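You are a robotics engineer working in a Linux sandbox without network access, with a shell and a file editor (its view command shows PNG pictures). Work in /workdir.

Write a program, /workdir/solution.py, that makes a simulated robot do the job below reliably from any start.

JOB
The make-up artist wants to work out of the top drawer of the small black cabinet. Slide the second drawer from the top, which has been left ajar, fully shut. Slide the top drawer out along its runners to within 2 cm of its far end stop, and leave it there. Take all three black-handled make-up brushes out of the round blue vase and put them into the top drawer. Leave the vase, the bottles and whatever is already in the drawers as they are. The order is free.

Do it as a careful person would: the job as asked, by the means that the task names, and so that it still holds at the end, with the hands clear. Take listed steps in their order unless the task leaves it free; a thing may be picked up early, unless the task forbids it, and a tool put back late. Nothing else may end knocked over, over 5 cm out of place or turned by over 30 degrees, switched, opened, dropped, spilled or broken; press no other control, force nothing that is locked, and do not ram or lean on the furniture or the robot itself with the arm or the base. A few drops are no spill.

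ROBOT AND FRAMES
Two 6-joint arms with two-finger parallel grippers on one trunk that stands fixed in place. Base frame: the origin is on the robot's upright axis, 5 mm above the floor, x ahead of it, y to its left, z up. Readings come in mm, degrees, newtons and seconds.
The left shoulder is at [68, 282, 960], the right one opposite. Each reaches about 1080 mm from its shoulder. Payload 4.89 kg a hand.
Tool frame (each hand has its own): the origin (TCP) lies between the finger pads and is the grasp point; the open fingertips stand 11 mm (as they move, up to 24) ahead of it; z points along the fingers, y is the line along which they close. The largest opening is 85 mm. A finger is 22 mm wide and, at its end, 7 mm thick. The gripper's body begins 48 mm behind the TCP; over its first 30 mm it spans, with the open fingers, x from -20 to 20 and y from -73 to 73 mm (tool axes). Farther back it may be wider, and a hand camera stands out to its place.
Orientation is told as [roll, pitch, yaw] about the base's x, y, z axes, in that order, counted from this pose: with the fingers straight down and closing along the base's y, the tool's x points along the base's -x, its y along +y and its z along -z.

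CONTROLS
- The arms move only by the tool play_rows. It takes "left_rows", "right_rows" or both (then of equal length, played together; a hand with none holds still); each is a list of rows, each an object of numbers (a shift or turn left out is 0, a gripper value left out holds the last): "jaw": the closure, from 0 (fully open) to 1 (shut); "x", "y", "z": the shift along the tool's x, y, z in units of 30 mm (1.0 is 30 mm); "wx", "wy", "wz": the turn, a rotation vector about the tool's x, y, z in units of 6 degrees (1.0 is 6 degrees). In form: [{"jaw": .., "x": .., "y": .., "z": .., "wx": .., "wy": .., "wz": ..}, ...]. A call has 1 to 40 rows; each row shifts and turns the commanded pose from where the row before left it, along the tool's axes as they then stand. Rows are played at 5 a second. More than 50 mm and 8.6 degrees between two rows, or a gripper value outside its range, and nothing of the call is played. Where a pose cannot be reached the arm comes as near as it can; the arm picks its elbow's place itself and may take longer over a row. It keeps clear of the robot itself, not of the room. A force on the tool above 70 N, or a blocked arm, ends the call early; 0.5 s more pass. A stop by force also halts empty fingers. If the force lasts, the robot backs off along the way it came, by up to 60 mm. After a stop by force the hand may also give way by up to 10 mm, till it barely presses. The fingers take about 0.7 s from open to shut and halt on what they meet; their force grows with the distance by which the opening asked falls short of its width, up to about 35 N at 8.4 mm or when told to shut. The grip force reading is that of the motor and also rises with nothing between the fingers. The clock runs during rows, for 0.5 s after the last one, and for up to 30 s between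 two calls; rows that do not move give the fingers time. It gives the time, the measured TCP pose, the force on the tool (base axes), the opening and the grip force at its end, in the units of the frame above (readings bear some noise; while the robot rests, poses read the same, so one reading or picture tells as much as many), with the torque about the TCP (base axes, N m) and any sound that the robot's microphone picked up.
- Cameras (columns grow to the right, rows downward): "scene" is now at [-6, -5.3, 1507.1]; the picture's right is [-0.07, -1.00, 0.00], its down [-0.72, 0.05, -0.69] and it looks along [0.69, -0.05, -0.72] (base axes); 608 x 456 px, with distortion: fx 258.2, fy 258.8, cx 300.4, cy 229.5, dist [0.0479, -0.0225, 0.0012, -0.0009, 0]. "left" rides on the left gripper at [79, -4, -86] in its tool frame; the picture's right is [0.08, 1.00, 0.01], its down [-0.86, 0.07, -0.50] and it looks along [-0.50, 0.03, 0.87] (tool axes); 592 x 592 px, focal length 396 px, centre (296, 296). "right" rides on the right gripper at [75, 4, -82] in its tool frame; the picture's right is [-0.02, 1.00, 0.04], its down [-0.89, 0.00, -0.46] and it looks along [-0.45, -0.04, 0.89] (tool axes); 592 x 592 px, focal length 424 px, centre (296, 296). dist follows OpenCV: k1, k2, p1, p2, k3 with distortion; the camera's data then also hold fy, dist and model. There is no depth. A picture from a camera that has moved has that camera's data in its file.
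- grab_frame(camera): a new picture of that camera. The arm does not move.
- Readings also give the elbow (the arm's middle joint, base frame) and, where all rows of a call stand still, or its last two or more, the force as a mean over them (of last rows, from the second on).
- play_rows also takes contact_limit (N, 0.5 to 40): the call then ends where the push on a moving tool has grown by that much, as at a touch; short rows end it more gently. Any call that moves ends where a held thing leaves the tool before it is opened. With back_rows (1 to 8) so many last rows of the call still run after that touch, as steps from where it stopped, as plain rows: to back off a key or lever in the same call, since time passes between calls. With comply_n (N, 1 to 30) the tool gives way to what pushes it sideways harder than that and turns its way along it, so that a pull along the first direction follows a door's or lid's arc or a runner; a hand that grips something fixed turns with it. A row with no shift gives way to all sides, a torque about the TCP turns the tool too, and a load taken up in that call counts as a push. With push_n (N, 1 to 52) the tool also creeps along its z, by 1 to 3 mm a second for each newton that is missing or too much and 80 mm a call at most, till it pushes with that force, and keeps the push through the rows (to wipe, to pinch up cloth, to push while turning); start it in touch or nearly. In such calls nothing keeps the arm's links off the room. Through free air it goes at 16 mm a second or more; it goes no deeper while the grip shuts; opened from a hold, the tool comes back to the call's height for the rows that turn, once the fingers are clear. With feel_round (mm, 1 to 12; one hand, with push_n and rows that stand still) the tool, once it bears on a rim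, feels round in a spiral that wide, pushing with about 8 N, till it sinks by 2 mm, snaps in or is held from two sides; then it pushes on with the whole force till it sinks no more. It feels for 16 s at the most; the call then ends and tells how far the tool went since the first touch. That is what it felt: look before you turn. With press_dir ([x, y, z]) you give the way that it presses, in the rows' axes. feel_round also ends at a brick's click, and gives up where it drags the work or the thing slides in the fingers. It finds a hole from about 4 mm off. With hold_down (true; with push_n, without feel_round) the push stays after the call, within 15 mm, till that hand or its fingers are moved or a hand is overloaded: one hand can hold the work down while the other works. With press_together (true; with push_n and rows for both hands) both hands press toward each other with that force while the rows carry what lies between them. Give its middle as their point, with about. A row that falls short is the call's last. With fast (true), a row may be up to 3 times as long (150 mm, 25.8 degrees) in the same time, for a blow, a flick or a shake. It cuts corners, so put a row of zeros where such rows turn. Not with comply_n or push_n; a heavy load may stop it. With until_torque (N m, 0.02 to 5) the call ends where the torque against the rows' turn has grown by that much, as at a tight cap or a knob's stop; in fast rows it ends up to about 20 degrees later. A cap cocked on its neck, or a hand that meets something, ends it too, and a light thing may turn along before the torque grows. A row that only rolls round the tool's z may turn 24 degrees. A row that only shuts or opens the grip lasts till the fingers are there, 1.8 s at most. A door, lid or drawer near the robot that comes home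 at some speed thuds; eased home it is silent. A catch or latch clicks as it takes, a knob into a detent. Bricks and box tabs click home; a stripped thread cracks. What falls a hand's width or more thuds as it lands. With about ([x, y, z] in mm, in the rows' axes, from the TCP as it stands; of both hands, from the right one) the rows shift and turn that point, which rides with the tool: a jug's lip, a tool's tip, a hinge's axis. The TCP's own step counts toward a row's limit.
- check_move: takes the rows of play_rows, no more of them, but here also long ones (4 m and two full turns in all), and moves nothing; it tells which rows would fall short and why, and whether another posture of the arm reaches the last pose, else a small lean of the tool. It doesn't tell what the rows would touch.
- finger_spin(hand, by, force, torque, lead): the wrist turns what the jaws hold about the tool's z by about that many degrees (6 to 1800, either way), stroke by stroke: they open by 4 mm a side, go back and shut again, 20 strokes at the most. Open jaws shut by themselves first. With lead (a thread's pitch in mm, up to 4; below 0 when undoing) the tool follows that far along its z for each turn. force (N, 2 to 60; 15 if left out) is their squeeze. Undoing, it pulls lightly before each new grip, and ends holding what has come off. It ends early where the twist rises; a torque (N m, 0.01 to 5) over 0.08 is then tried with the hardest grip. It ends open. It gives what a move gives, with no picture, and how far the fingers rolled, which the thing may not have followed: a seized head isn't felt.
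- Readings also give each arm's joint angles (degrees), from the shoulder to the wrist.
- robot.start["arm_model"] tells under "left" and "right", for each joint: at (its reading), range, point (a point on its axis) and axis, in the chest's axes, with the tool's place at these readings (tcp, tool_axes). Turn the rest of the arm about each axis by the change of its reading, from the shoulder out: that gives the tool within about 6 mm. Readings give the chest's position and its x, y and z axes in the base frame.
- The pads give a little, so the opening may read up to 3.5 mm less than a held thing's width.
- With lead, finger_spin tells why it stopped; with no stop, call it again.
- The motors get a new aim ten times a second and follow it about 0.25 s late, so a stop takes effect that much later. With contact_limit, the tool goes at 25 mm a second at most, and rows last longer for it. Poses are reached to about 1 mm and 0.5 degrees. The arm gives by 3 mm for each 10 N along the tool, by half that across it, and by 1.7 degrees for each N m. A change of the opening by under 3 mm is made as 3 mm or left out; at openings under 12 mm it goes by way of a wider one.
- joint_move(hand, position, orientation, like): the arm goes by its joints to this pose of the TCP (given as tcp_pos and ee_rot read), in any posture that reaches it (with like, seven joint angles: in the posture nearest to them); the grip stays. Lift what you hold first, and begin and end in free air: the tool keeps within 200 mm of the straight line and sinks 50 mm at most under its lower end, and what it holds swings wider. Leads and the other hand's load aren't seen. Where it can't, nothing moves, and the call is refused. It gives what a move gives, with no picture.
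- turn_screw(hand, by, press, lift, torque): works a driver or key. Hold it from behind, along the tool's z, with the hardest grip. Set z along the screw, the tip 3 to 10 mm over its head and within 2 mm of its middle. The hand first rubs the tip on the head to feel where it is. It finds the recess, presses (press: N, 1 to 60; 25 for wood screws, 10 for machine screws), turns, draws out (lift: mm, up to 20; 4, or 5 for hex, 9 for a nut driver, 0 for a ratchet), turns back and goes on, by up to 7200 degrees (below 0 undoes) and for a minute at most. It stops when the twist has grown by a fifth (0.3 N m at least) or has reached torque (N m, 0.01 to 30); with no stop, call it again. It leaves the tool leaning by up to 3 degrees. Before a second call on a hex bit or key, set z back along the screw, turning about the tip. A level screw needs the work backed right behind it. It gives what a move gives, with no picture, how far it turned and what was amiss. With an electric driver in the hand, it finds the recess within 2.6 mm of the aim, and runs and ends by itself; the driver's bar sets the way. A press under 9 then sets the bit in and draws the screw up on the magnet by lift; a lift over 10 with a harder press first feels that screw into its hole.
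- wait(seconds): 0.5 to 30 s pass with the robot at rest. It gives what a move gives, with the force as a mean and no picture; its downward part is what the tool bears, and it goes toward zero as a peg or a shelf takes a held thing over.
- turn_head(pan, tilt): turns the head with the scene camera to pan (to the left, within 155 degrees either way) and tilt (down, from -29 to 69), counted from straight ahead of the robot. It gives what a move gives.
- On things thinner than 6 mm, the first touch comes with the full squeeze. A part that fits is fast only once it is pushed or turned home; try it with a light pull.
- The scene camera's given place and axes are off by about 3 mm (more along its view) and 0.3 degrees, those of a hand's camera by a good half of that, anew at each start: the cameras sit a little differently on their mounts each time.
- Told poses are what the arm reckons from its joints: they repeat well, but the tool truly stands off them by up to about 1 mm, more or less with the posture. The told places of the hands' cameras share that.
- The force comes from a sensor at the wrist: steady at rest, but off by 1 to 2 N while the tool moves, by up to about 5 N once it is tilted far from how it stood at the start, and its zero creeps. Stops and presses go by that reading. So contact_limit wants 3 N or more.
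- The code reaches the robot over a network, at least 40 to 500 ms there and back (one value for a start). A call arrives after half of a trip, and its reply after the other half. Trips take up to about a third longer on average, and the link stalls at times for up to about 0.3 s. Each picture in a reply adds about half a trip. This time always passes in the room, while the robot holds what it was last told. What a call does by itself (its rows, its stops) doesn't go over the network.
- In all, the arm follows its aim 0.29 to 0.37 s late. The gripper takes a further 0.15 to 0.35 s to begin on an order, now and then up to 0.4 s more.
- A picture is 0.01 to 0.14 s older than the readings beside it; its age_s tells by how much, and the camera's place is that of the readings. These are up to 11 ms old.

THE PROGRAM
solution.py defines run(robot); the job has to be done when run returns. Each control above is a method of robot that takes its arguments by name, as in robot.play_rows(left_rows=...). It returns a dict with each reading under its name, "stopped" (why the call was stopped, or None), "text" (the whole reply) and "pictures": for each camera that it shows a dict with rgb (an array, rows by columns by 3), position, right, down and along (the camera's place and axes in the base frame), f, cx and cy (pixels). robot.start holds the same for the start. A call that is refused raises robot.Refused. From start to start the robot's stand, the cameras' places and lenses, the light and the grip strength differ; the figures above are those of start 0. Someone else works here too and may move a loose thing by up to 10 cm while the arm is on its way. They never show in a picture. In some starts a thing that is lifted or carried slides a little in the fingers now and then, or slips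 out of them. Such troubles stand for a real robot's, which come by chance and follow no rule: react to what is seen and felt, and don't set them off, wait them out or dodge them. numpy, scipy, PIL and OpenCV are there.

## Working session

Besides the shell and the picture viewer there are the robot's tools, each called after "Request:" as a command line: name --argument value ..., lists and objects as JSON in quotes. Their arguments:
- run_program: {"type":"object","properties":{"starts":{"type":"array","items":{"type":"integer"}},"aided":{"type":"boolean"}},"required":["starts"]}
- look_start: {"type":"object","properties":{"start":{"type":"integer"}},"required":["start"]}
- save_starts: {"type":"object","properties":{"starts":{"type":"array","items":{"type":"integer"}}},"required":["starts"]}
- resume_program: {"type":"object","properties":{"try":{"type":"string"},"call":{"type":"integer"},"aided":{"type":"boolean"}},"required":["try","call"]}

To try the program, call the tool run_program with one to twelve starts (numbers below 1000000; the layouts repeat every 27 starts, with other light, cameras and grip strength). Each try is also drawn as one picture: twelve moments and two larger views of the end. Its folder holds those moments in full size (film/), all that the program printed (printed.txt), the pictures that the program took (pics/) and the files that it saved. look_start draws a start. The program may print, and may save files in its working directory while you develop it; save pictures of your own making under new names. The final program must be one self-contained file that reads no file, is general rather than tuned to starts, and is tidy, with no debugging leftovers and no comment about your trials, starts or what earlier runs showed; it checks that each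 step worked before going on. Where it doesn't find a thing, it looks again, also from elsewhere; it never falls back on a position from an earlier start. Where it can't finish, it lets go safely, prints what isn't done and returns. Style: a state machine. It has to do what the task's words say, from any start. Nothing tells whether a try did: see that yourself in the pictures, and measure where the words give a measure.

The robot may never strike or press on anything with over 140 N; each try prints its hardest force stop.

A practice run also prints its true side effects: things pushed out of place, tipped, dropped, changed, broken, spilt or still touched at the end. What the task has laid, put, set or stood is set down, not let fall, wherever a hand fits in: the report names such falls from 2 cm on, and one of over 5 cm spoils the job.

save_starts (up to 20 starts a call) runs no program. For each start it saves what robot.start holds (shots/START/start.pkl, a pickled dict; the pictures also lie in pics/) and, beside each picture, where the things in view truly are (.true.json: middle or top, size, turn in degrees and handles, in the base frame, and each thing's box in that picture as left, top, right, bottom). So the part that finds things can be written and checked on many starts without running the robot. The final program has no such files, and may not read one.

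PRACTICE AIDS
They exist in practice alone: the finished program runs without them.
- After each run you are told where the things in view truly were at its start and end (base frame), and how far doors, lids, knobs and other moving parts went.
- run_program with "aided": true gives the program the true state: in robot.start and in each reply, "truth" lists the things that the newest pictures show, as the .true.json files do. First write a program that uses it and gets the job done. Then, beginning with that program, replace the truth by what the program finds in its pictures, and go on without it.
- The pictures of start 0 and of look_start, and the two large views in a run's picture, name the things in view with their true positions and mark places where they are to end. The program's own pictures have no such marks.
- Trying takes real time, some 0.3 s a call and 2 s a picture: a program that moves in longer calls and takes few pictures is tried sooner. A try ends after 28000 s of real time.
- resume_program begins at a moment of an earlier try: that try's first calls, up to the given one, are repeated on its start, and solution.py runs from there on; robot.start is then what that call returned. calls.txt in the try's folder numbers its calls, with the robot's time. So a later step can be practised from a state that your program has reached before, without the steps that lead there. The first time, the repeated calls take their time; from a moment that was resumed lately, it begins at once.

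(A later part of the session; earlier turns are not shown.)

View /workdir/dev/m.png

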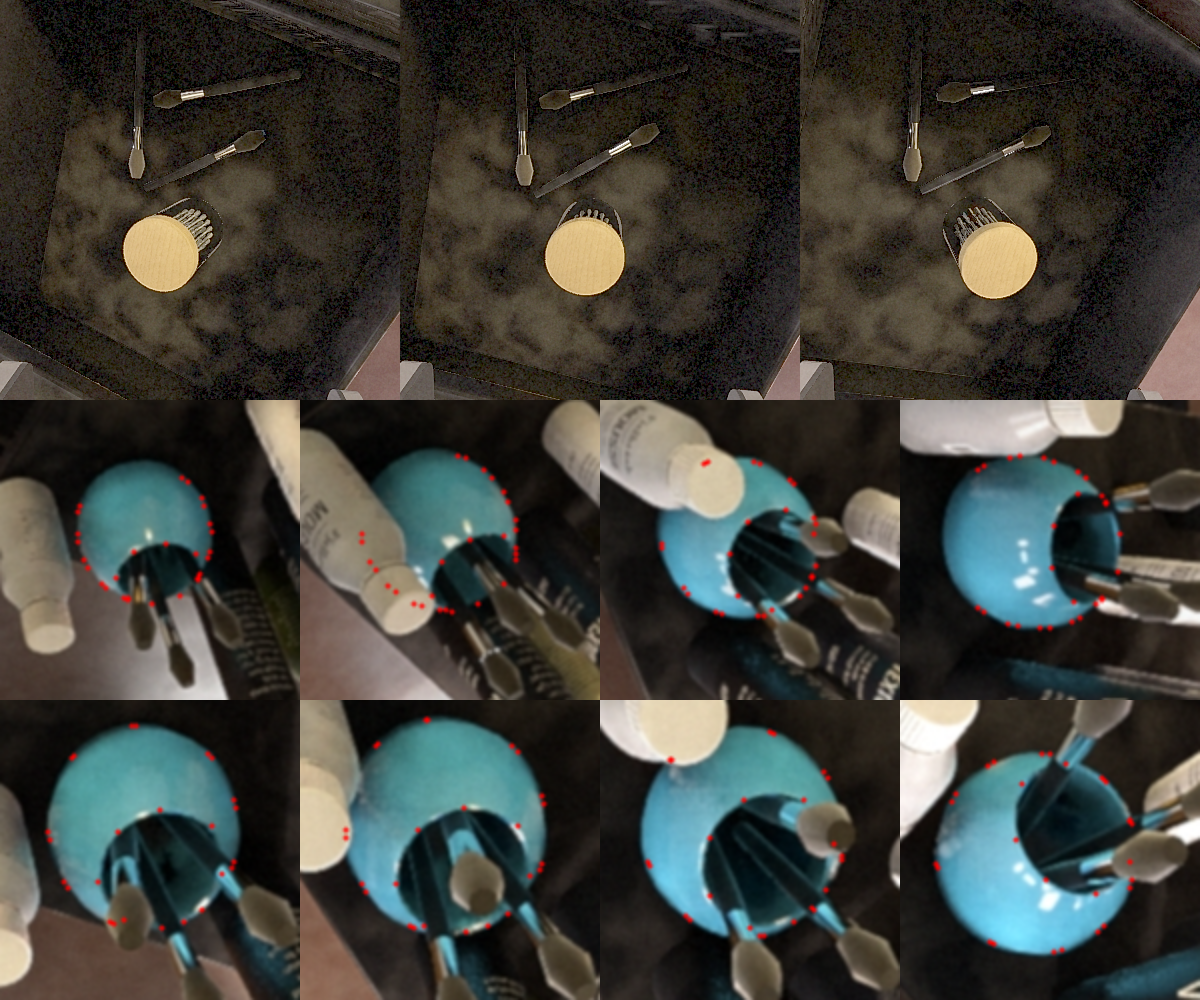

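```bash
cd /workdir && ls && wc -l src/* && cat build.sh && cat src/1_head.py src/2_vision.py
```

```text
build.sh
dev
pics
runs
shots
solution.py
src
start0
  271 src/1_head.py
  353 src/2_vision.py
  310 src/3_arm.py
  305 src/4_job.py
 1239 total
cd /workdir; cat src/1_head.py src/2_vision.py src/3_arm.py src/4_job.py $1 > solution.py; python -c "import solution"
"""Shut the second drawer, open the top one and move three brushes into it.

Lengths are in mm, angles in degrees, forces in N.  The cabinet's frame has its
origin in the middle of the shut top drawer's handle, x into the cabinet, z up.
"""
import copy
import itertools
from collections import Counter, namedtuple
from functools import cached_property

import cv2
import numpy as np
from scipy import ndimage
from scipy.spatial.transform import Rotation

UP = np.array([0.0, 0.0, 1.0])
FINGERS_DOWN = np.diag([-1.0, 1.0, -1.0])

# The cabinet's build, in its own frame; a box is its ranges in x, y and z.
BAR_HALF_LENGTH = 80
DRAWER_PITCH = 189
DRAWER_TRAVEL = 300
TOP_Z = 101
DRAWER_FLOOR_Z = -101
CARCASS = ((35, 480), (-215, 215), (-800, TOP_Z))
DRAWER_INSIDE = ((66, 448), (-176, 176))
DRAWER_PARTS = (((-6, 35), (-86, 86), (-6, 6)),
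                ((35, 54), (-212, 212), (-116, 74)),
                ((54, 66), (-195, 195), (-116, 48)),
                ((54, 460), (-195, -176), (-116, 48)),
                ((54, 460), (176, 195), (-116, 48)))
FRONT_EDGES = ((-5, 68, 0), (5, 68, 0), (33, 170, 74), (52, 170, 74))       # x, half the length, z
HEADROOM = 350          # kept free over the top until its bottles have been seen

# Round things as (place along the axis, radius).
BRUSH_COUNT = 3
BRUSH_PROFILE = np.array([(-71, 4.0), (19, 5.2), (41.5, 5.8), (57, 9.0), (71, 5.5)])
STEM_PROFILE = np.array([(0, 5.0), (71, 4.0)])      # what shows of a brush that stands on its bristles
FERRULE = 30            # the middle of a brush's metal band, along its axis
VASE_PROFILE = np.array([(0, 30), (12, 40), (24, 44.5), (38, 45.5), (52, 43), (64, 37), (74, 29)])

LINK_RADIUS = 66        # the arm's links, with a margin
PINCH_Z = 17            # where along the tool's z a brush is held
BAR_Z = 12              # where along the tool's z a handle is held
FULL_OPENING = 85
BRUSH_OPENING = 22
RELEASE_OPENING = 30
BAR_OPENING = 34
CATCH_PULL = 26         # the arm gives, so a pull this long on a held drawer comes to about 60 N

Pose = namedtuple("Pose", "p R")
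Brush = namedtuple("Brush", "centre axis")      # the axis points to the bristles
Solid = namedtuple("Solid", "foot profile")     # an upright round thing


class Setback(Exception):
    """A step did not work."""


# ------------------------------------------------------------------ geometry

def unit(v):
    v = np.asarray(v, float)
    return v / np.linalg.norm(v, axis=-1, keepdims=True)


def length(v):
    return np.linalg.norm(v, axis=-1)


def direction(azimuth, elevation):
    a, e = np.broadcast_arrays(np.radians(azimuth), np.radians(elevation))
    return np.stack([np.cos(a) * np.cos(e), np.sin(a) * np.cos(e), np.sin(e)], -1)


def turn(axis, degrees):
    return Rotation.from_euler(axis, degrees, degrees=True).as_matrix()


def turn_between(a, b):
    """The rotation vector, in a's axes, that turns orientation a into b."""
    return Rotation.from_matrix(np.swapaxes(a, -1, -2) @ b).as_rotvec()


def tool_axes(heading, tilt, roll=0):
    """Fingers that lean by tilt from straight down toward heading."""
    return turn("z", heading) @ turn("y", -tilt) @ FINGERS_DOWN @ turn("z", roll)


def axes_from(z, y):
    """Right-handed axes with the given z, and y as near as may be to the given one."""
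    z = unit(z)
    x = unit(np.cross(y, z))
    return np.stack([x, np.cross(z, x), np.broadcast_to(z, x.shape)], -1)


def axes_about(z):
    return axes_from(z, np.cross(UP, z) + (0, 1e-3, 0))


def lattice(*ranges):
    return np.stack(np.meshgrid(*ranges, indexing="ij"), -1).astype(float)


def shifted(pose, by):
    return Pose(pose.p + by, pose.R)


def backed(pose, by):
    return Pose(pose.p - by * pose.R[..., 2], pose.R)


def placed(pose, points):
    """Points given in a pose's frame (or in each of many), in the base frame."""
    return pose.p[..., None, :] + points @ np.swapaxes(pose.R, -1, -2)


def steps(start, waypoints, step=30.0, swing=6.0):
    """The poses along straight legs from start through the waypoints."""
    poses = []
    for a, b in zip([start, *waypoints], waypoints):
        w = turn_between(a.R, b.R)
        n = int(max(length(b.p - a.p) / step, np.degrees(length(w)) / swing)) + 1
        poses += [Pose(a.p + (b.p - a.p) * t, a.R @ cv2.Rodrigues(w * t)[0])
                  for t in np.arange(1, n + 1) / n]
    return poses


def stacked(poses):
    return Pose(np.array([pose.p for pose in poses]), np.array([pose.R for pose in poses]))


def chosen(poses, which):
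    return Pose(poses.p[which], poses.R[which])


def alike(a, b, mm, degrees):
    return length(a.p - b.p) < mm and np.degrees(length(turn_between(a.R, b.R))) < degrees


def brush_points(brush, along=np.linspace(-68, 66, 12)):
    return brush.centre + np.multiply.outer(along, brush.axis)


def bottle_profile(radius, height):
    """The profile of a bottle with a sloping shoulder and a screw cap (or of each of many)."""
    cap = 4.2 + 0.44 * radius
    return np.stack([np.stack([0 * height, height - 25 - radius, height - 24, height], -1),
                     np.stack([radius, radius, cap, cap], -1)], -1)


def hand_boxes(opening):
    """The gripper as boxes in the tool's frame: (fingers and palm, what is behind them)."""
    h = opening / 2
    tip = 24 - 13 * (opening / FULL_OPENING) ** 2.5
    finger = [((-11, 11), (h, h + 7), (tip - 38, tip)),
              ((-7, 7), (h + 7, h + 13), (tip - 38, tip - 6)),
              ((-14, 14), (h - 1, h + 29), (tip - 52, tip - 40))]
    for t in np.linspace(0, 1, 5):
        y, z = (1 - t) * (h + 31) + t * 68, (1 - t) * (tip - 45) - t * 71
        finger.append(((-13, 13), (y - 12, y), (z - 10, z)))
        y, z = (1 - t) * h + t * 8, (1 - t) * (tip - 56) - t * 75
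        finger.append(((-19, 19), (y, y + 12), (z - 10, z)))
    front = finger + [(x, (-y[1], -y[0]), z) for x, y, z in finger]
    front.append(((-16, 16), (-30, 30), (-85, -48)))
    return front, [((-54, -36), (-18, 18), (-120, -82)), ((62, 104), (-26, 26), (-118, -80))]


def hand_points(opening):
    """Points on the surface of gripper, camera and wrist, in the tool's frame."""
    front, back = hand_boxes(opening)
    parts = []
    for box, pitch in [(box, 14) for box in front] + [(box, 22) for box in back]:
        ticks = [np.linspace(a, b, int(np.ceil((b - a) / pitch)) + 1) for a, b in box]
        parts.append(lattice(*ticks).reshape(-1, 3))
    ring = 39 * direction(np.arange(0, 360, 30), 0)
    return np.vstack(parts + [ring + z * UP for z in range(-202, -100, 20)])


class Cabinet:
    """Where the cabinet stands and how far its drawers, counted from the top, are out."""

    def __init__(self, origin, yaw):
        self.origin, self.yaw, self.out = np.array(origin, float), yaw, [0.0, 0.0, 0.0]

    @property
    def axes(self):
        return turn("z", self.yaw)

    @property
    def top_z(self):
        return self.origin[2] + TOP_Z

    @property
    def floor_z(self):
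        return self.origin[2] + DRAWER_FLOOR_Z

    def to_base(self, points):
        return self.origin + np.asarray(points, float) @ self.axes.T

    def to_local(self, points):
        return (points - self.origin) @ self.axes

    def drawer_shift(self, level):
        return np.array([-self.out[level], 0, -DRAWER_PITCH * level])

    def handle(self, level):
        return self.to_base(self.drawer_shift(level))

    def boxes(self):
        return [np.array(CARCASS)] + [np.array(part) + self.drawer_shift(level)[:, None]
                                      for level in (0, 1) for part in DRAWER_PARTS]

    def ground_under(self, point):
        """The height of what lies under a point: the cabinet's top or the top drawer's floor."""
        return self.top_z if point[2] > self.top_z else self.floor_z

    def open_floor(self):
        """The ranges in x and y of the part of the top drawer's floor that lies open."""
        return (DRAWER_INSIDE[0][0] - self.out[0], CARCASS[0][0] + 40), DRAWER_INSIDE[1]


def solid_distance(solid, points):
    """How far points are from an upright round thing; below 0 inside it."""
    r = np.hypot(points[..., 0] - solid.foot[0], points[..., 1] - solid.foot[1])
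    z = points[..., 2] - solid.foot[2]
    outline = np.vstack([solid.profile, (solid.profile[-1, 0], 0)])
    gap = np.full(r.shape, np.inf)
    for (z0, r0), (dz, dr) in zip(outline, np.diff(outline, axis=0)):
        t = np.clip(((z - z0) * dz + (r - r0) * dr) / (dz * dz + dr * dr), 0, 1)
        gap = np.minimum(gap, np.hypot(z - z0 - t * dz, r - r0 - t * dr))
    return np.where(r < np.interp(z, *solid.profile.T, left=0, right=0), -gap, gap)


def brush_distance(brush, points):
    offset = points - brush.centre
    s = np.clip(offset @ brush.axis, -68, 66)
    return length(offset - s[..., None] * brush.axis) - np.interp(s, *BRUSH_PROFILE.T)


class Obstacles:
    """Everything that hand and arm have to keep off."""

    def __init__(self, cabinet, solids=(), brushes=(), boxes=()):
        self.cabinet, self.solids, self.brushes = cabinet, list(solids), list(brushes)
        self.boxes = cabinet.boxes() + [np.array(box) for box in boxes]

    def distance(self, points):
        """How far the points are from the nearest obstacle, up to 70 mm."""
        local = np.moveaxis(self.cabinet.to_local(points), -1, 0).astype(np.float32, order="C")
        gap = np.full(points.shape[:-1], 70.0)
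        for box in self.boxes:
            out = np.array([np.maximum(float(a) - v, v - float(b)) for v, (a, b) in zip(local, box)])
            gap = np.minimum(gap, np.sqrt((np.maximum(out, 0) ** 2).sum(0)) + np.minimum(out.max(0), 0))
        for solid in self.solids:
            x, y, z = self.cabinet.to_local(solid.foot).tolist()
            near = ((local[0] - x) ** 2 + (local[1] - y) ** 2 < 120 ** 2) & (local[2] < z + solid.profile[-1, 0] + 70)
            gap[near] = np.minimum(gap[near], solid_distance(solid, points[near]))
        for brush in self.brushes:
            gap = np.minimum(gap, brush_distance(brush, points))
        return gap

    def clearance(self, poses, points, above=-np.inf):
        """The least distance of points that ride with the tool, at each of the poses.

        Points under the height `above` count as lying at it, which leaves the ground there out.
        """
        parts = (placed(Pose(poses.p[i:i + 100], poses.R[i:i + 100]), points) for i in range(0, len(poses.p), 100))
        return np.hstack([[]] + [self.distance(np.maximum(part, (-np.inf, -np.inf, above))).min(-1) for part in parts])


# -------------------------------------------------------------------- seeing

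# Where an outline is looked for: sides as a part of the profile plus a share of it,
# rims as (corner of the profile, angle from the side that faces the camera).
Marks = namedtuple("Marks", "sides rims")
BOTTLE_MARKS = Marks((0.15, 0.35, 0.55, 0.75, 0.93, 1.25, 1.7, 2.3, 2.7),
                     ((0, 25), (2, 25), (3, 25), (3, 130), (3, 165)))
VASE_MARKS = Marks(np.arange(1.25, 6, 0.5), ((6, 20), (6, 70), (6, 120), (6, 160)))
BRUSH_MARKS = Marks((0.15, 0.4, 0.6, 0.75, 0.9, 1.2, 1.5, 1.8, 2.2, 2.5, 2.8, 3.2, 3.5, 3.8),
                    ((1, 25), (2, 25), (4, 155)))
STEM_MARKS = Marks((0.25, 0.4, 0.55, 0.7, 0.82, 0.94), ((1, 25), (1, 155)))
JAR_MARKS = Marks((0.3, 0.7), ((1, 15), (1, 45), (1, 75), (1, 105), (1, 135), (1, 165)))


def blur(image, sigma):
    return cv2.GaussianBlur(image, (0, 0), sigma)


def disc(size):
    return cv2.getStructuringElement(cv2.MORPH_ELLIPSE, (int(size) | 1,) * 2)


class View:
    """A picture without distortion, its camera, and which pixels the fingers leave free."""

    def __init__(self, picture, fingers=()):
        self.eye, self.focal, rgb = np.array(picture["position"], float), picture["f"], picture["rgb"]
        lens = np.array([[self.focal, 0, picture["cx"]],
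                         [0, picture.get("fy", self.focal), picture["cy"]], [0, 0, 1]])
        if "dist" in picture:
            rgb = cv2.undistort(rgb, lens, np.array(picture["dist"], float))
        self.matrix = (axes_from(picture["along"], picture["down"]) @ lens.T).astype(np.float32)
        self.rgb = np.asarray(rgb, np.float32) / 255
        self.tone = blur(np.sqrt(self.rgb.mean(2)), 0.7)
        self.free, self.spread_edges = self.outside(fingers, 7), {}

    def outside(self, bodies, margin):
        """1 at the pixels that lie farther than margin from all the bodies' convex hulls."""
        mask = np.ones(self.tone.shape, np.float32)
        for points in bodies:
            cv2.fillConvexPoly(mask, cv2.convexHull(self.project(points).round().astype(np.int32)), 0)
        return cv2.erode(mask, disc(2 * margin))

    def without(self, bodies):
        """This view with the bodies blanked out."""
        view = copy.copy(self)
        view.free, view.spread_edges = self.free * self.outside(bodies, 3), {}
        return view

    def project(self, points):
        q = (points - self.eye).astype(np.float32) @ self.matrix
        return q[..., :2] / np.maximum(q[..., 2:], 1)

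    def pixels_per_mm(self, point):
        return self.focal / length(point - self.eye)

    def read(self, image, pixels):
        """The image's values at any array of pixels; 0 outside the picture."""
        flat = pixels.reshape(-1, 2)
        rows = np.pad(flat, ((0, -len(flat) % 1024), (0, 0))).reshape(-1, 1024, 2)
        values = cv2.remap(image, rows, None, cv2.INTER_LINEAR).reshape(-1, *image.shape[2:])
        return values[:len(flat)].reshape(pixels.shape[:-1] + image.shape[2:])

    def sample(self, image, points):
        return self.read(image, self.project(points))

    def chrome(self, near):
        """How much each pixel looks like a thin bright bar on black, at about that place."""
        tone, scale = np.sqrt(self.rgb.mean(2)), self.pixels_per_mm(near)
        ground = cv2.morphologyEx(blur(tone, 1), cv2.MORPH_OPEN, disc(22 * scale + 3))
        bright = np.clip((tone - ground - 0.05) / 0.15, 0, 1) * (ground < 0.5) * self.free
        return cv2.morphologyEx(bright, cv2.MORPH_CLOSE, disc(4 * scale))

    @cached_property
    def edges(self):
        """At each pixel a vector at twice the gradient's angle, of length 1 on a clean edge."""
        tone = blur(np.sqrt(self.rgb + 0.02), 0.9)
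        gx, gy = cv2.Sobel(tone, -1, 1, 0), cv2.Sobel(tone, -1, 0, 1)
        xx, yy, xy = (gx * gx).sum(2), (gy * gy).sum(2), (gx * gy).sum(2)
        strength = xx + yy
        weight = 1 / (cv2.dilate(strength, disc(5)) + 3 * np.median(strength) + 1e-4)
        return np.dstack([(xx - yy) * weight, 2 * xy * weight])

    def edge_support(self, points, tangents, slack):
        """Whether an edge runs along each tangent within slack of its point, and whether that is in view."""
        sigma = round(max(1.0, 2 * slack * self.pixels_per_mm(points[0, 0]))) / 2
        if sigma not in self.spread_edges:
            spread = blur(self.edges * self.free[..., None], sigma)
            self.spread_edges[sigma] = np.dstack([spread * float(np.hypot(1, sigma)), self.free])
        pixels = self.project(points)
        dx, dy = np.moveaxis(self.project(points + tangents) - pixels, -1, 0)
        a, b, free = np.moveaxis(self.read(self.spread_edges[sigma], pixels), -1, 0)
        return np.clip((a * (dy * dy - dx * dx) - 2 * b * dx * dy) / (dx * dx + dy * dy + 1e-4), -1, 1), free


def refine(score, start, spread, rounds=7, count=250):
    """The parameters near start with the highest score, and that score."""
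    random = np.random.default_rng(0)
    elite = np.array(start, float)[None]
    cloud = elite + random.normal(size=(count, len(start))) * spread
    for _ in range(rounds):
        cloud = np.vstack([elite, cloud])
        scores = score(cloud)
        elite = cloud[np.argsort(-scores)[:count // 12]]
        cloud = elite[:5].mean(0) + random.normal(size=(count, len(elite))) @ (
            elite - elite.mean(0)) * 1.2 / np.sqrt(len(elite))
    return elite[0], scores.max()


def peaks(places, scores, size, count):
    """The places with the highest local maxima of a grid of scores."""
    top = (scores == ndimage.maximum_filter(scores, size)) & (scores > 0)
    return places[top][np.argsort(-scores[top])[:count]]


def camera_error(view, pose):
    """How far a hand's camera sits from its told place, judged by the edges of the wide open pads."""
    pad = np.array([((-11, 42.5, -24), (-11, 42.5, 4)), ((11, 42.5, -24), (11, 42.5, 4)),
                    ((11, 50, -24), (11, 50, 6)), ((-6, 42.5, 11), (6, 42.5, 11)),
                    ((-9, 42.5, -26.5), (9, 42.5, -26.5)), ((10, 43.5, 10), (10, 49, 10)),
                    ((-11, 43, -26.5), (-11, 46, -26.5))], float)
    starts, ends = np.swapaxes(np.vstack([pad, pad * (1, -1, 1)]), 0, 1)
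    points, tangents = np.linspace(starts, ends, 6).reshape(-1, 3), np.tile(unit(ends - starts), (6, 1))

    def score(errors, slack=0.3):
        return view.edge_support(placed(pose, points - errors[:, None]), tangents @ pose.R.T, slack)[0].mean(1)

    grid = lattice(*[np.arange(-8, 8.1, 0.8)] * 3).reshape(-1, 3)
    error, merit = refine(score, grid[score(grid, 0.6).argmax()], 0.5, 4)
    return error if merit > 0.25 else np.zeros(3)


def fit_handle(views, centre, yaw):
    """The level bar near centre that all the views show best: ((x, y, z, yaw), score)."""
    ends = BAR_HALF_LENGTH + np.arange(2, 15, 4)
    places = np.r_[np.linspace(-1, 1, 40) * (BAR_HALF_LENGTH - 2), ends, -ends]
    weights = np.where(np.abs(places) < BAR_HALF_LENGTH, 1, -1) / 40
    maps = [blur(view.chrome(centre), max(3 * view.pixels_per_mm(centre), 1)) for view in views]

    def score(bars):
        points = bars[:, None, :3] + places[:, None] * direction(bars[:, 3:] + 90, 0)
        each = np.array([view.sample(image, points) @ weights for view, image in zip(views, maps)])
        return (each.mean(0) + each.min(0)) / 2
    return refine(score, [*centre, yaw], (6, 12, 6, 3))


def measure_drawer(views, cabinet, level, span=(-40, DRAWER_TRAVEL + 30)):
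    """How far, within span, the handle of that drawer is seen to be out; None if it is not seen."""
    outs = np.arange(*span, dtype=float)
    points = cabinet.to_base(lattice(-outs, np.linspace(-65, 65, 27), [-DRAWER_PITCH * level])[:, :, 0])
    each = [view.sample(view.chrome(cabinet.handle(level)), points).mean(1) for view in views]
    support = ndimage.gaussian_filter1d(np.sum(np.square(each), 0), 3)
    return outs[support.argmax()] if support.max() > 0.12 else None


def measure_top_drawer(views, cabinet):
    """How far the top drawer is out, by the edges of its handle and front from above; None if not seen."""
    outs, support = np.arange(-20.0, DRAWER_TRAVEL + 30), []
    for x, half, z in FRONT_EDGES:
        points = cabinet.to_base(lattice(x - outs, np.linspace(-half, half, 27), [z])[:, :, 0])
        support += [view.edge_support(points, cabinet.axes[:, 1], 1.5)[0].mean(1) for view in views]
    support = np.mean(support, 0)
    return outs[support.argmax()] if support.max() > 0.25 else None


def find_cabinet(views):
    """The cabinet, from the handles of its two upper drawers; None if they are not both seen."""
    places = lattice(np.arange(280, 950, 6), np.arange(-350, 500, 6), np.arange(600, 950, 6))
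    maps = [view.chrome(places.mean((0, 1, 2))) for view in views]
    agreed = np.min([view.sample(cv2.dilate(image, disc(5)), places) for view, image in zip(views, maps)], 0)
    support = ndimage.uniform_filter(agreed, (3, 25, 1))
    bars = [fit_handle(views, place, 0) for place in peaks(places, support, (7, 25, 7), 6)]
    for bar, score in sorted(bars, key=lambda fit: -fit[1] - fit[0][2] / 1000):
        cabinet = Cabinet(bar[:3], bar[3])
        cabinet.out[1] = measure_drawer(views, cabinet, 1)
        if score > 0.42 and cabinet.out[1] is not None:
            return cabinet
    return None


def outline(eye, base, axis, profile, marks):
    """Points and tangents on the outlines that many round things show to a camera at eye."""
    high = np.sum((eye - base) * axis, -1, keepdims=True)
    toward = eye - base - high * axis
    frame = np.stack([unit(toward), np.cross(axis, unit(toward)), np.broadcast_to(axis, base.shape)], 1)
    profile = np.broadcast_to(profile, (len(base), *profile.shape[-2:]))
    part, share = np.array(marks.sides).astype(int), np.array(marks.sides)[:, None] % 1
    step = profile[:, part + 1] - profile[:, part]
    s, r = np.moveaxis(profile[:, part] + share * step, -1, 0)
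    slope = step[..., 1] / step[..., 0]
    cos = np.clip((r + slope * (high - s)) / length(toward)[:, None], -1, 1)
    sin = np.sqrt(1 - cos ** 2)
    points = np.stack([r * cos, r * sin, s], -1)
    tangents = np.stack([slope * cos * sin, slope * sin * sin, sin], -1)
    corner, angle = np.array(marks.rims).T
    rims = profile[:, corner, 1:] * direction(angle, 0) + profile[:, corner, :1] * UP
    points = np.hstack([points, rims])
    tangents = np.hstack([tangents, np.broadcast_to(direction(angle + 90, 0), rims.shape)])
    points, tangents = (np.hstack([half, half * (1, -1, 1)]) @ frame for half in (points, tangents))
    return base[:, None] + points, tangents


def outline_score(views, base, axis, profile, marks, slack):
    """For each of many round things: how well edges follow what is in view of its outline."""
    support, seen = np.mean([view.edge_support(*outline(view.eye, base, axis, profile, marks), slack)
                             for view in views], (0, 3))
    return support / (0.7 * seen + 0.3)


def surface(base, profile, axis=UP):
    """Points all over a round thing."""
    ring = direction(np.arange(0, 360, 15), 0)
    return base + np.vstack([r * ring + z * UP for z, r in profile]) @ axes_about(axis).T


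def presence(views, base, axis, profile, marks):
    """How well the views show a round thing at its place; NaN if they do not take that place in."""
    seen = np.mean([view.sample(view.free, outline(view.eye, base[None], axis, profile, marks)[0])
                    for view in views])
    nearby = base + lattice(*[np.linspace(-2, 2, 5)] * 3).reshape(-1, 3)
    return outline_score(views, nearby, axis, profile, marks, 0.7).max() if seen > 0.5 else np.nan


def find_vase(views, cabinet):
    """The round blue vase on the cabinet's top; None if it is not seen."""
    places = cabinet.to_base(lattice(np.arange(60, 460, 6), np.arange(-190, 191, 6), [TOP_Z])[:, :, 0])
    blue = 0
    for view in views:
        hue, saturation, value = cv2.split(cv2.cvtColor(blur(view.rgb, 1.5), cv2.COLOR_RGB2HSV))
        mask = (np.abs(hue - 195) < 40) * (saturation > 0.15) * (value > 0.2) * view.free
        blue += view.sample(blur(mask, 20 * view.pixels_per_mm(places.mean((0, 1)))), places + 35 * UP)
    if blue.max() < 0.25 * len(views):
        return None
    foot = peaks(places, blue, 3, 1)[0]
    for slack, spread in ((4, (9, 9, 2)), (1.2, (2, 2, 2))):
        foot, merit = refine(lambda feet: outline_score(views, feet, UP, VASE_PROFILE, VASE_MARKS, slack),
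                             foot, spread, 4)
    return Solid(np.r_[foot[:2], cabinet.top_z], VASE_PROFILE) if merit > 0.2 else None


def find_bottles(views, cabinet, vase):
    """The bottles on the cabinet's top; each one found is blanked out, so that fainter ones show."""
    def score(bottles, slack=1.2):
        feet = np.c_[bottles[:, :2], np.full(len(bottles), cabinet.top_z)]
        return outline_score(views, feet, UP, bottle_profile(*bottles[:, 2:].T), BOTTLE_MARKS, slack)

    grid = lattice(np.arange(50, 470, 6), np.arange(-198, 199, 6), np.arange(105, 330, 12))
    grid = np.concatenate([cabinet.to_base(grid)[..., :2], np.interp(grid[..., 2:], (150, 240), (20, 25)),
                           grid[..., 2:]], -1)
    bunch = Solid(vase.foot, np.array([(70, 22), (148, 36)]))
    views = [view.without([surface(*vase), surface(*bunch)]) for view in views]
    found = [vase]
    for least in (0.33, 0.15):
        rough = np.array([score(row.reshape(-1, 4), 3).reshape(row.shape[:2]) for row in grid])
        starts = [refine(lambda bottles: score(bottles, 2.5), start, (3, 3, 2.5, 10), 3, 120)[0]
                  for start in peaks(grid, rough, (5, 5, 5), 30)]
        fits = [refine(score, start, (1, 1, 1, 3), 3, 120) for start in starts]
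        for fit, _ in sorted(fits, key=lambda fit: -fit[1]):
            bottle = Solid(np.r_[fit[:2], cabinet.top_z], bottle_profile(*fit[2:]))
            room = min(length(bottle.foot - other.foot) - other.profile[:, 1].max() for other in found)
            if score(fit[None])[0] > least and 14 < fit[2] < room + 5:
                found.append(bottle)
                views = [view.without([surface(*bottle)]) for view in views]
    return found[1:]


def find_jars(views, cabinet):
    """The round jars that stand in the open top drawer, found by their light lids."""
    def score(jars):
        r, h = jars[:, 2:].T
        feet = np.c_[jars[:, :2], np.full(len(jars), cabinet.floor_z)]
        return outline_score(views, feet, UP, np.c_[0 * h, r, h, r].reshape(-1, 2, 2), JAR_MARKS, 2)

    places = cabinet.to_base(lattice(*(np.arange(*span, 5) for span in cabinet.open_floor()),
                                     DRAWER_FLOOR_Z + np.arange(25, 150, 5)))
    light = []
    for view in views:
        scale = view.pixels_per_mm(places.mean((0, 1, 2)))
        lids = cv2.morphologyEx((view.tone > 0.55) * view.free, cv2.MORPH_OPEN, disc(20 * scale))
        light.append(view.sample(blur(lids, 18 * scale), places))
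    jars = []
    for place in peaks(places, np.sort(light, 0)[-2] - 0.4, (11, 11, 25), 4):
        (x, y, r, h), merit = refine(score, (*place[:2], 36, place[2] - cabinet.floor_z), (4, 4, 6, 8))
        if merit > 0.42 and all(length(jar.foot[:2] - (x, y)) > r for jar in jars):
            jars.append(Solid(np.array([x, y, cabinet.floor_z]), np.array([(0, r + 3), (h + 4, r + 3)])))
    return jars


def brush_score(views, guesses, slack, profile=BRUSH_PROFILE, marks=BRUSH_MARKS):
    """How well the views show brushes given as rows of (the ferrule's place, the axis)."""
    axes = unit(guesses[:, 3:])
    return outline_score(views, guesses[:, :3] - FERRULE * axes, axes, profile, marks, slack)


def find_brushes(views, ferrules, axes, score, least):
    """The brushes that the views show near any of the given places of the ferrule and axes."""
    guesses, found = np.concatenate(np.broadcast_arrays(ferrules, axes), -1).reshape(-1, 6), []
    while len(guesses) and len(found) < BRUSH_COUNT:
        rough = np.concatenate([score(views, part, 2)
                                for part in np.array_split(guesses, len(guesses) // 2000 + 1)])
        guesses = guesses[np.argsort(-rough)[:5000]]
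        fits, untried = [], guesses
        while len(fits) < 6 and len(untried):
            fits.append(refine(lambda cloud: score(views, cloud, 0.8), untried[0],
                               (1.5, 1.5, 1.5, 0.06, 0.06, 0.06), 7, 200))
            untried = untried[length((untried - untried[0]) * np.repeat((1, 20), 3)) > 10]
        best, merit = max(fits, key=lambda fit: fit[1])
        if merit < least:
            break
        brush = Brush(best[:3] - FERRULE * unit(best[3:]), unit(best[3:]))
        found.append(brush)
        views = [view.without([surface(brush.centre, part + (0, 1), brush.axis)
                               for part in (BRUSH_PROFILE[:3], BRUSH_PROFILE[2:])]) for view in views]
        guesses = guesses[brush_distance(brush, guesses[:, :3]) > 2]
    return found


def find_standing(views, vase):
    """The brushes that stand in the vase, either way up; their axes point upward."""
    def score(views, guesses, slack):
        return np.maximum(brush_score(views, guesses, slack),
                          0.66 * brush_score(views, guesses, slack, STEM_PROFILE, STEM_MARKS))

    def within(radius, step, z):
        points = lattice(*[np.arange(-radius, radius + 1, step)] * 2, [z]).reshape(-1, 3)
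        return points[length(points[:, :2]) <= radius]

    feet, mouths = within(28, 7, 6), within(25, 1.7, VASE_PROFILE[-1, 0])
    axes = unit(mouths[:, None] - feet)
    return find_brushes(views, vase.foot + feet + (FERRULE - BRUSH_PROFILE[0, 0]) * axes, axes, score, 0.26)


def find_lying(views, cabinet, area, z, solids):
    """The brushes that lie on a black level area: a ferrule glints between handle and bristles."""
    along = np.array([(21, 25, 30, 35, 39), (-20, -5, 5, 11, 14), (44, 47, 52, 57, 62)]) - FERRULE

    def score(views, guesses, slack):
        axes = unit(guesses[:, 3:])
        points = guesses[:, :3] + np.multiply.outer(along, axes)
        band, handle, head = np.stack([view.sample(view.tone * view.free, points).mean(1) for view in views], 1)
        glint = np.tanh(np.maximum(band - np.maximum(handle, head), 0) / 0.2)
        glint *= 1 + 0.3 * np.tanh((head - handle) / 0.04)
        ends = guesses[:, 2] + np.outer((-71 - FERRULE, 57 - FERRULE), axes[:, 2]) - [[4], [9]]
        hover = np.abs(ends - cabinet.origin[2] - z).sum(0)
        return (0.1 + brush_score(views, guesses, slack)) * (0.7 + glint.mean(0)) - 0.004 * hover

    views = [view.without([surface(*solid) for solid in solids]) for view in views]
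    places = cabinet.to_base(lattice(*(np.arange(*span, 3) for span in area), (z + 8, z + 18)))
    spark = sum(view.sample((blur(view.tone, 2) - blur(view.tone, 7)) * view.free, places) for view in views)
    spots = peaks(places, spark, (3, 3, 1), 60)[:, None] + lattice(*[(-3, 0, 3)] * 2, [0]).reshape(-1, 3)
    return find_brushes(views, spots[:, :, None], direction(np.arange(0, 360, 8), 2), score, 0.48)
```

```bash
cd /workdir && cat src/3_arm.py
```

```text
# ----------------------------------------------------------------- the robot

class Rig:
    """The robot together with its newest readings."""

    def __init__(self, robot):
        self.robot, self.readings = robot, dict(robot.start)

    def call(self, control, **arguments):
        try:
            reply = getattr(self.robot, control)(**arguments)
        except self.robot.Refused as refusal:
            raise Setback(f"{control} was refused: {refusal}") from refusal
        self.readings.update(reply)
        return reply

    def picture(self, camera):
        return self.call("grab_frame", camera=camera)["pictures"][camera]


class Arm:
    """One arm: its readings, its kinematics, and moves along straight legs."""

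    def __init__(self, rig, side):
        self.rig, self.side = rig, side
        self.sign = 1 if side == "left" else -1
        model = rig.readings["arm_model"][side]
        chest, axes = np.array(rig.readings["chest position"]), np.array(rig.readings["chest axes"])
        self.used = length(np.array(model["axis"])) > 0.5
        self.zero, self.limits = np.array(model["at"])[self.used], np.array(model["range"])[self.used]
        self.pivots = chest + np.array(model["point"])[self.used] @ axes
        self.hinges = unit(np.array(model["axis"])[self.used] @ axes)
        self.tool = Pose(chest + np.array(model["tcp"]) @ axes, (np.array(model["tool_axes"]) @ axes).T)
        self.camera = self.camera_error = None
        self.load = None        # the brush between the fingers, in the tool's frame

    def reading(self, name):
        return np.array(self.rig.readings[f"{self.side}_{name}"], float)

    @property
    def pose(self):
        return Pose(self.reading("tcp_pos"), turn("xyz", self.reading("ee_rot")) @ FINGERS_DOWN)

    @property
    def joints(self):
        return self.reading("joint angles")[self.used]

    @property
    def opening(self):
        return float(self.reading("opening"))

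    @property
    def points(self):
        return np.vstack([hand_points(self.opening)] + ([brush_points(self.load)] if self.load else []))

    @property
    def rest(self):
        return Pose(np.array([400.0, self.sign * 440.0, 1150.0]), FINGERS_DOWN)

    def forward(self, joints):
        """Tool poses, joint places and joint axes for rows of joint angles."""
        R, t = np.tile(np.eye(3), (len(joints), 1, 1)), np.zeros((len(joints), 3))
        vectors = np.radians(joints - self.zero)[..., None] * self.hinges
        turns = Rotation.from_rotvec(vectors.reshape(-1, 3)).as_matrix().reshape(-1, 6, 3, 3)
        places, axes = [], []
        for i, (pivot, hinge) in enumerate(zip(self.pivots, self.hinges)):
            places.append(R @ pivot + t)
            axes.append(R @ hinge)
            R = R @ turns[:, i]
            t = places[-1] - R @ pivot
        return Pose(R @ self.tool.p + t, R @ self.tool.R), np.stack(places, 1), np.stack(axes, 1)

    def solve(self, joints, goals, rounds):
        """Joint angles near the given ones for the goals, and which of them are sound."""
        for _ in range(rounds):
            tool, places, axes = self.forward(joints)
            twist = Rotation.from_matrix(goals.R @ np.swapaxes(tool.R, 1, 2)).as_rotvec()
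            error = np.hstack([(goals.p - tool.p) / 300, twist])
            jacobian = np.dstack([np.cross(axes, tool.p[:, None] - places) / 300, axes])
            normal = jacobian @ np.swapaxes(jacobian, 1, 2) + 1e-3 * np.eye(6)
            change = np.linalg.solve(normal, jacobian @ error[..., None])[..., 0]
            joints = joints + np.degrees(np.clip(change, -0.3, 0.3))
        within = ((joints > self.limits[:, 0] + 3) & (joints < self.limits[:, 1] - 3)).all(1)
        bent = (joints[:, 2] > 14) & (np.abs(np.sin(np.radians(joints[:, 4]))) > 0.25)
        return joints, within & bent & (length(error) < 0.02)

    def reaches(self, goals):
        """Which of many poses the arm can take without changing its posture."""
        start, joints = self.pose, np.tile(self.joints, (len(goals.p), 1))
        w = turn_between(start.R, goals.R)
        for t in np.linspace(0.05, 1, 20):
            on_way = Pose(start.p + t * (goals.p - start.p),
                          start.R @ Rotation.from_rotvec(t * w).as_matrix())
            joints, _ = self.solve(joints, on_way, 1)
        joints[:, 5] = (joints[:, 5] + 180) % 360 - 180
        return self.solve(joints, goals, 5)[1]

    def rows(self, waypoints, step, swing):
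        poses = [self.pose] + steps(self.pose, waypoints, step, swing)
        moves = [np.r_[a.R.T @ (b.p - a.p) / 30, np.degrees(turn_between(a.R, b.R)) / 6]
                 for a, b in zip(poses, poses[1:])]
        return [dict(zip(("x", "y", "z", "wx", "wy", "wz"), move.tolist())) for move in moves]

    def can_follow(self, waypoints, obstacles):
        """Whether the joints allow these legs, with the links clear of room and robot."""
        track = [self.joints[None]]
        for pose in steps(self.pose, waypoints):
            angles, sound = self.solve(track[-1], pose, 3)
            if not sound[0]:
                return False
            track.append(angles)
        tool, places, _ = self.forward(np.vstack(track[1:]))
        chain = [places[:, 2], places[:, 3], places[:, 4], places[:, 5] - 100 * tool.R[..., 2]]
        links = np.concatenate([np.linspace(a, b, 8) for a, b in zip(chain, chain[1:])])
        if obstacles and obstacles.distance(links).min() < LINK_RADIUS:
            return False
        for scale in (2, 3, 5, 9):
            rows = self.rows(waypoints, 15 * scale, 4 * scale)
            if len(rows) <= 40:
                break
        return "fall short" not in self.rig.call("check_move", **{f"{self.side}_rows": rows})["text"]

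    def route(self, goal, obstacles, points, after=(), then=()):
        """Waypoints that take the tool's points clear to the goal, between the legs `after` and `then`."""
        start = after[-1] if after else self.pose
        options = [[goal]]
        for height in max(start.p[2], goal.p[2]) + np.array([0, 40, 80, 130, 190]):
            first, last = (shifted(pose, (height - pose.p[2]) * UP) for pose in (start, goal))
            hub = Pose(np.array([480.0, (start.p[1] + goal.p[1]) / 2, height]), tool_axes(0, 25))
            options += [[first, last, goal], [first, Pose(last.p, start.R), last, goal],
                        [first, Pose(first.p, goal.R), last, goal], [first, hub, last, goal]]
        if obstacles:
            need = min(22, obstacles.clearance(stacked([start, goal]), points).min() - 1.5)
            options = (way for way in options
                       if obstacles.clearance(stacked(steps(start, way, 15, 4)), points).min() > need)
        for way in itertools.islice(options, 12):
            if self.can_follow([*after, *way, *then], obstacles):
                return way
        return None

    def play(self, waypoints, step=36.0, swing=7.5, **options):
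        """Follow the legs; returns why the arm was stopped, or None."""
        rows = self.rows(waypoints, step, swing)
        for i in range(0, len(rows), 40):
            stopped = self.rig.call("play_rows", **{f"{self.side}_rows": rows[i:i + 40]}, **options)["stopped"]
            if stopped:
                return stopped
        return None

    def follow(self, waypoints, step=36.0, swing=7.5):
        """Follow the legs through free air and make sure that the hand arrives."""
        stopped = self.play(waypoints, step, swing)
        if stopped or not alike(self.pose, waypoints[-1], 12, 4):
            raise Setback(f"the {self.side} hand did not arrive: {stopped or 'it fell short'}")

    def feel(self, goal, limit, step=6.0):
        """Go straight toward the goal until something is touched; returns how far short the hand stopped."""
        return length(self.pose.p - goal.p) if self.play([goal], step, contact_limit=limit) else 0

    def travel(self, goal, obstacles):
        if alike(self.pose, goal, 8, 2):
            return
        waypoints = self.route(goal, obstacles, self.points)
        if waypoints is None:
            raise Setback(f"the {self.side} hand has no clear way")
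        self.follow(waypoints)

    def grip(self, opening):
        self.rig.call("play_rows", **{f"{self.side}_rows": [{"jaw": 1 - opening / FULL_OPENING}]})

    def calibrate(self):
        """Learn where the camera sits on the wide open hand."""
        picture, (p, R) = self.rig.picture(self.side), self.pose
        self.camera = Pose(R.T @ (picture["position"] - p), R.T @ axes_from(picture["along"], picture["down"]))
        self.camera_error = camera_error(View(picture), self.pose)

    def look(self):
        self.rig.call("wait", seconds=0.5)
        fingers = [placed(self.pose, lattice(*box).reshape(-1, 3)) for box in hand_boxes(self.opening)[0]]
        picture = self.rig.picture(self.side)
        return View({**picture, "position": picture["position"] + self.pose.R @ self.camera_error}, fingers)

    def look_from(self, eye, target, obstacles):
        """A view of target, clear of the fingers, with the camera at eye; None if it can't get there."""
        sight = axes_from(self.camera.R @ (0, -0.25, 1), (0, 1, 0))
        R = axes_from(target - eye, np.cross(UP, target - eye)) @ turn("z", np.arange(-180, 180, 20)) @ sight.T
        poses, points = Pose(eye - R @ self.camera.p, R), self.points
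        usable = self.reaches(poses)
        if obstacles:
            usable &= obstacles.clearance(poses, points) > 25
        effort = length(turn_between(self.pose.R, R)) + length(turn_between(FINGERS_DOWN, R))
        for i in [i for i in np.argsort(effort) if usable[i]][:12:3]:
            waypoints = self.route(chosen(poses, i), obstacles, points)
            if waypoints:
                self.follow(waypoints)
                return self.look()
        return None


# ------------------------------------------------------------------ planning

Pick = namedtuple("Pick", "arm brush way grasp lift")
STANDOFF = 70           # the straight run up to a brush
DESCENT = 130           # the straight way down into the drawer
LYING, UPRIGHT = 0.5, 0.96      # bounds on the upward part of a brush's axis; between them it leans


def held_as(brush, pose):
    """A brush in the frame of the tool at that pose."""
    return Brush(pose.R.T @ (brush.centre - pose.p), pose.R.T @ brush.axis)


def lift_of(brush):
    """The shift that frees a brush: along itself if it leans far over in the vase, else upward."""
    return 95 * (brush.axis if LYING < brush.axis[2] < UPRIGHT else UP)


def grasp_options(brush, obstacles):
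    """Pinches of the brush that spare its bristles and touch nothing else, as (merit, pose)."""
    across, standing, options = axes_about(brush.axis), brush.axis[2] > LYING, []
    depth, places = (PINCH_Z, (22, 27, 35)) if standing else (PINCH_Z + 2, (-45, -20, 5, 27))
    for around, slant, along in itertools.product(range(0, 360, 10), (42, 50, 60, 75, 90), places):
        R = across @ tool_axes(around, slant)
        if R[2, 2] < -0.25:
            merit = 0.08 * min(slant, 65) - 0.2 * abs(along) - 0.6 * max(along - FERRULE, 0)
            options.append((merit, backed(Pose(brush.centre + along * brush.axis, R), depth)))
    if brush.axis[2] < UPRIGHT:
        options += [(merit, Pose(p, R @ turn("z", 180))) for merit, (p, R) in options]
    poses, points = stacked([pose for _, pose in options]), hand_points(BRUSH_OPENING)
    ground = obstacles.cabinet.ground_under(brush.centre)
    sweep = [backed(poses, by) for by in (0, 20, 45, STANDOFF)] + [shifted(poses, 0.3 * lift_of(brush))]
    gaps = np.min([obstacles.clearance(stage, points, ground + 20) for stage in sweep], 0)
    gaps[placed(poses, points)[..., 2].min(1) < ground - 2] = 0
    return [(merit + min(gap, 12 + 0.2 * (gap - 12)), pose) for (merit, pose), gap in zip(options, gaps) if gap > 0]


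def laying_options(arm, held, obstacles, lying):
    """Poses within reach, the roomiest first, that rest the held brush on the top drawer's floor."""
    cabinet, points = obstacles.cabinet, np.vstack([hand_points(RELEASE_OPENING), brush_points(held)])
    headings, slopes = lattice(cabinet.yaw + np.arange(0, 360, 15), (4, 12)).reshape(-1, 2).T
    level = axes_from(direction(headings, slopes), np.sign(held.axis[0]) * direction(headings - 90, 0))
    R = level @ axes_from(held.axis, (0, 1, 0)).T
    spots = lattice(np.arange(100, 330, 15) - cabinet.out[0], np.arange(-120, 121, 20), [0]).reshape(-1, 3)
    p = cabinet.to_base(spots)[:, None] - R @ held.centre
    p[..., 2] = cabinet.floor_z - (R[:, 2] @ points.T).min(1)
    poses = Pose(p.reshape(-1, 3), np.tile(R, (len(spots), 1, 1)))
    merits, sparse = -np.tile(slopes, len(spots)), np.vstack([points[::12], brush_points(held)])
    low = placed(poses, np.vstack([points[points[:, 2] > 15], brush_points(held)]))
    for brush in lying:
        merits += np.minimum(brush_distance(brush, low).min(1), 14)
    kept = np.arange(len(merits))
    for sample, count in ((sparse, 800), (points, None)):
        gaps = obstacles.clearance(chosen(poses, kept), sample)
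        kept = kept[[i for i in np.argsort(-merits[kept] - np.minimum(gaps, 24 + 0.1 * gaps)) if gaps[i] > 8]]
        if count and len(kept):
            kept = kept[arm.reaches(chosen(poses, kept))][:count]
    return [chosen(poses, i) for i in kept]


def plan_carry(arm, held, obstacles, lying, after=()):
    """A way for the held brush to above a free place in the top drawer, and the pose down there."""
    points, tried = np.vstack([hand_points(10), brush_points(held)]), []
    start = after[-1] if after else arm.pose
    for down in laying_options(arm, held, obstacles, lying):
        if len(tried) < 8 and alike(start, down, np.inf, 150) and not any(alike(down, t, 70, 20) for t in tried):
            way = arm.route(shifted(down, DESCENT * UP), obstacles, points, after, [down])
            if way:
                return way, down
            tried.append(down)
    return None


def plan_pick(arms, brushes, obstacles_without, lying, failed):
    """The roomiest grasp, unlike the failed picks, that one of the arms can see through to the drawer."""
    options = [(merit, brush, pose) for brush in brushes
               for merit, pose in grasp_options(brush, obstacles_without(brush))]
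    if not options:
        raise Setback("there is no room for the fingers at any brush")
    poses = stacked([pose for _, _, pose in options])
    ranked = [(options[i][0] - 2 * rank, arm, *options[i][1:]) for rank, arm in enumerate(arms)
              for i in np.flatnonzero(arm.reaches(poses) & arm.reaches(shifted(poses, 130 * UP)))]
    tried = [(pick.arm, pick.grasp) for pick in failed]
    for _, arm, brush, grasp in sorted(ranked, key=lambda option: -option[0]):
        if len(tried) > 60 or any(arm is other and alike(grasp, pose, 14, 13) for other, pose in tried):
            continue
        tried.append((arm, grasp))
        lift = shifted(grasp, lift_of(brush))
        way = arm.route(backed(grasp, STANDOFF), obstacles_without(None), hand_points(BRUSH_OPENING),
                        then=[grasp, lift])
        if way and plan_carry(arm, held_as(brush, grasp), obstacles_without(brush), lying, [*way, grasp, lift]):
            return Pick(arm, brush, way, grasp, lift)
    raise Setback("no arm can take a brush to the drawer")


def plan_slide(arms, cabinet, level, to, obstacles, attempt):
    """An arm, its way and a grasp of a drawer's handle with which it can slide the drawer that far."""
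    stroke = cabinet.axes[:, 0] * (cabinet.out[level] - to)
    for tilt, lean in np.roll([(45, 0), (38, 0), (30, 0), (42, 15), (42, -15), (55, 0)], -attempt, 0):
        for arm in arms:
            R = tool_axes(cabinet.yaw, tilt, 90 * arm.sign) @ turn("y", lean)
            grasp = backed(Pose(cabinet.handle(level), R), BAR_Z)
            end = shifted(grasp, stroke)
            way = arm.route(backed(grasp, 35), obstacles, hand_points(BAR_OPENING))
            if way and arm.can_follow([*way, grasp, end, backed(end, 25)], None):
                return arm, way, grasp
    raise Setback("no arm can slide the drawer")
```

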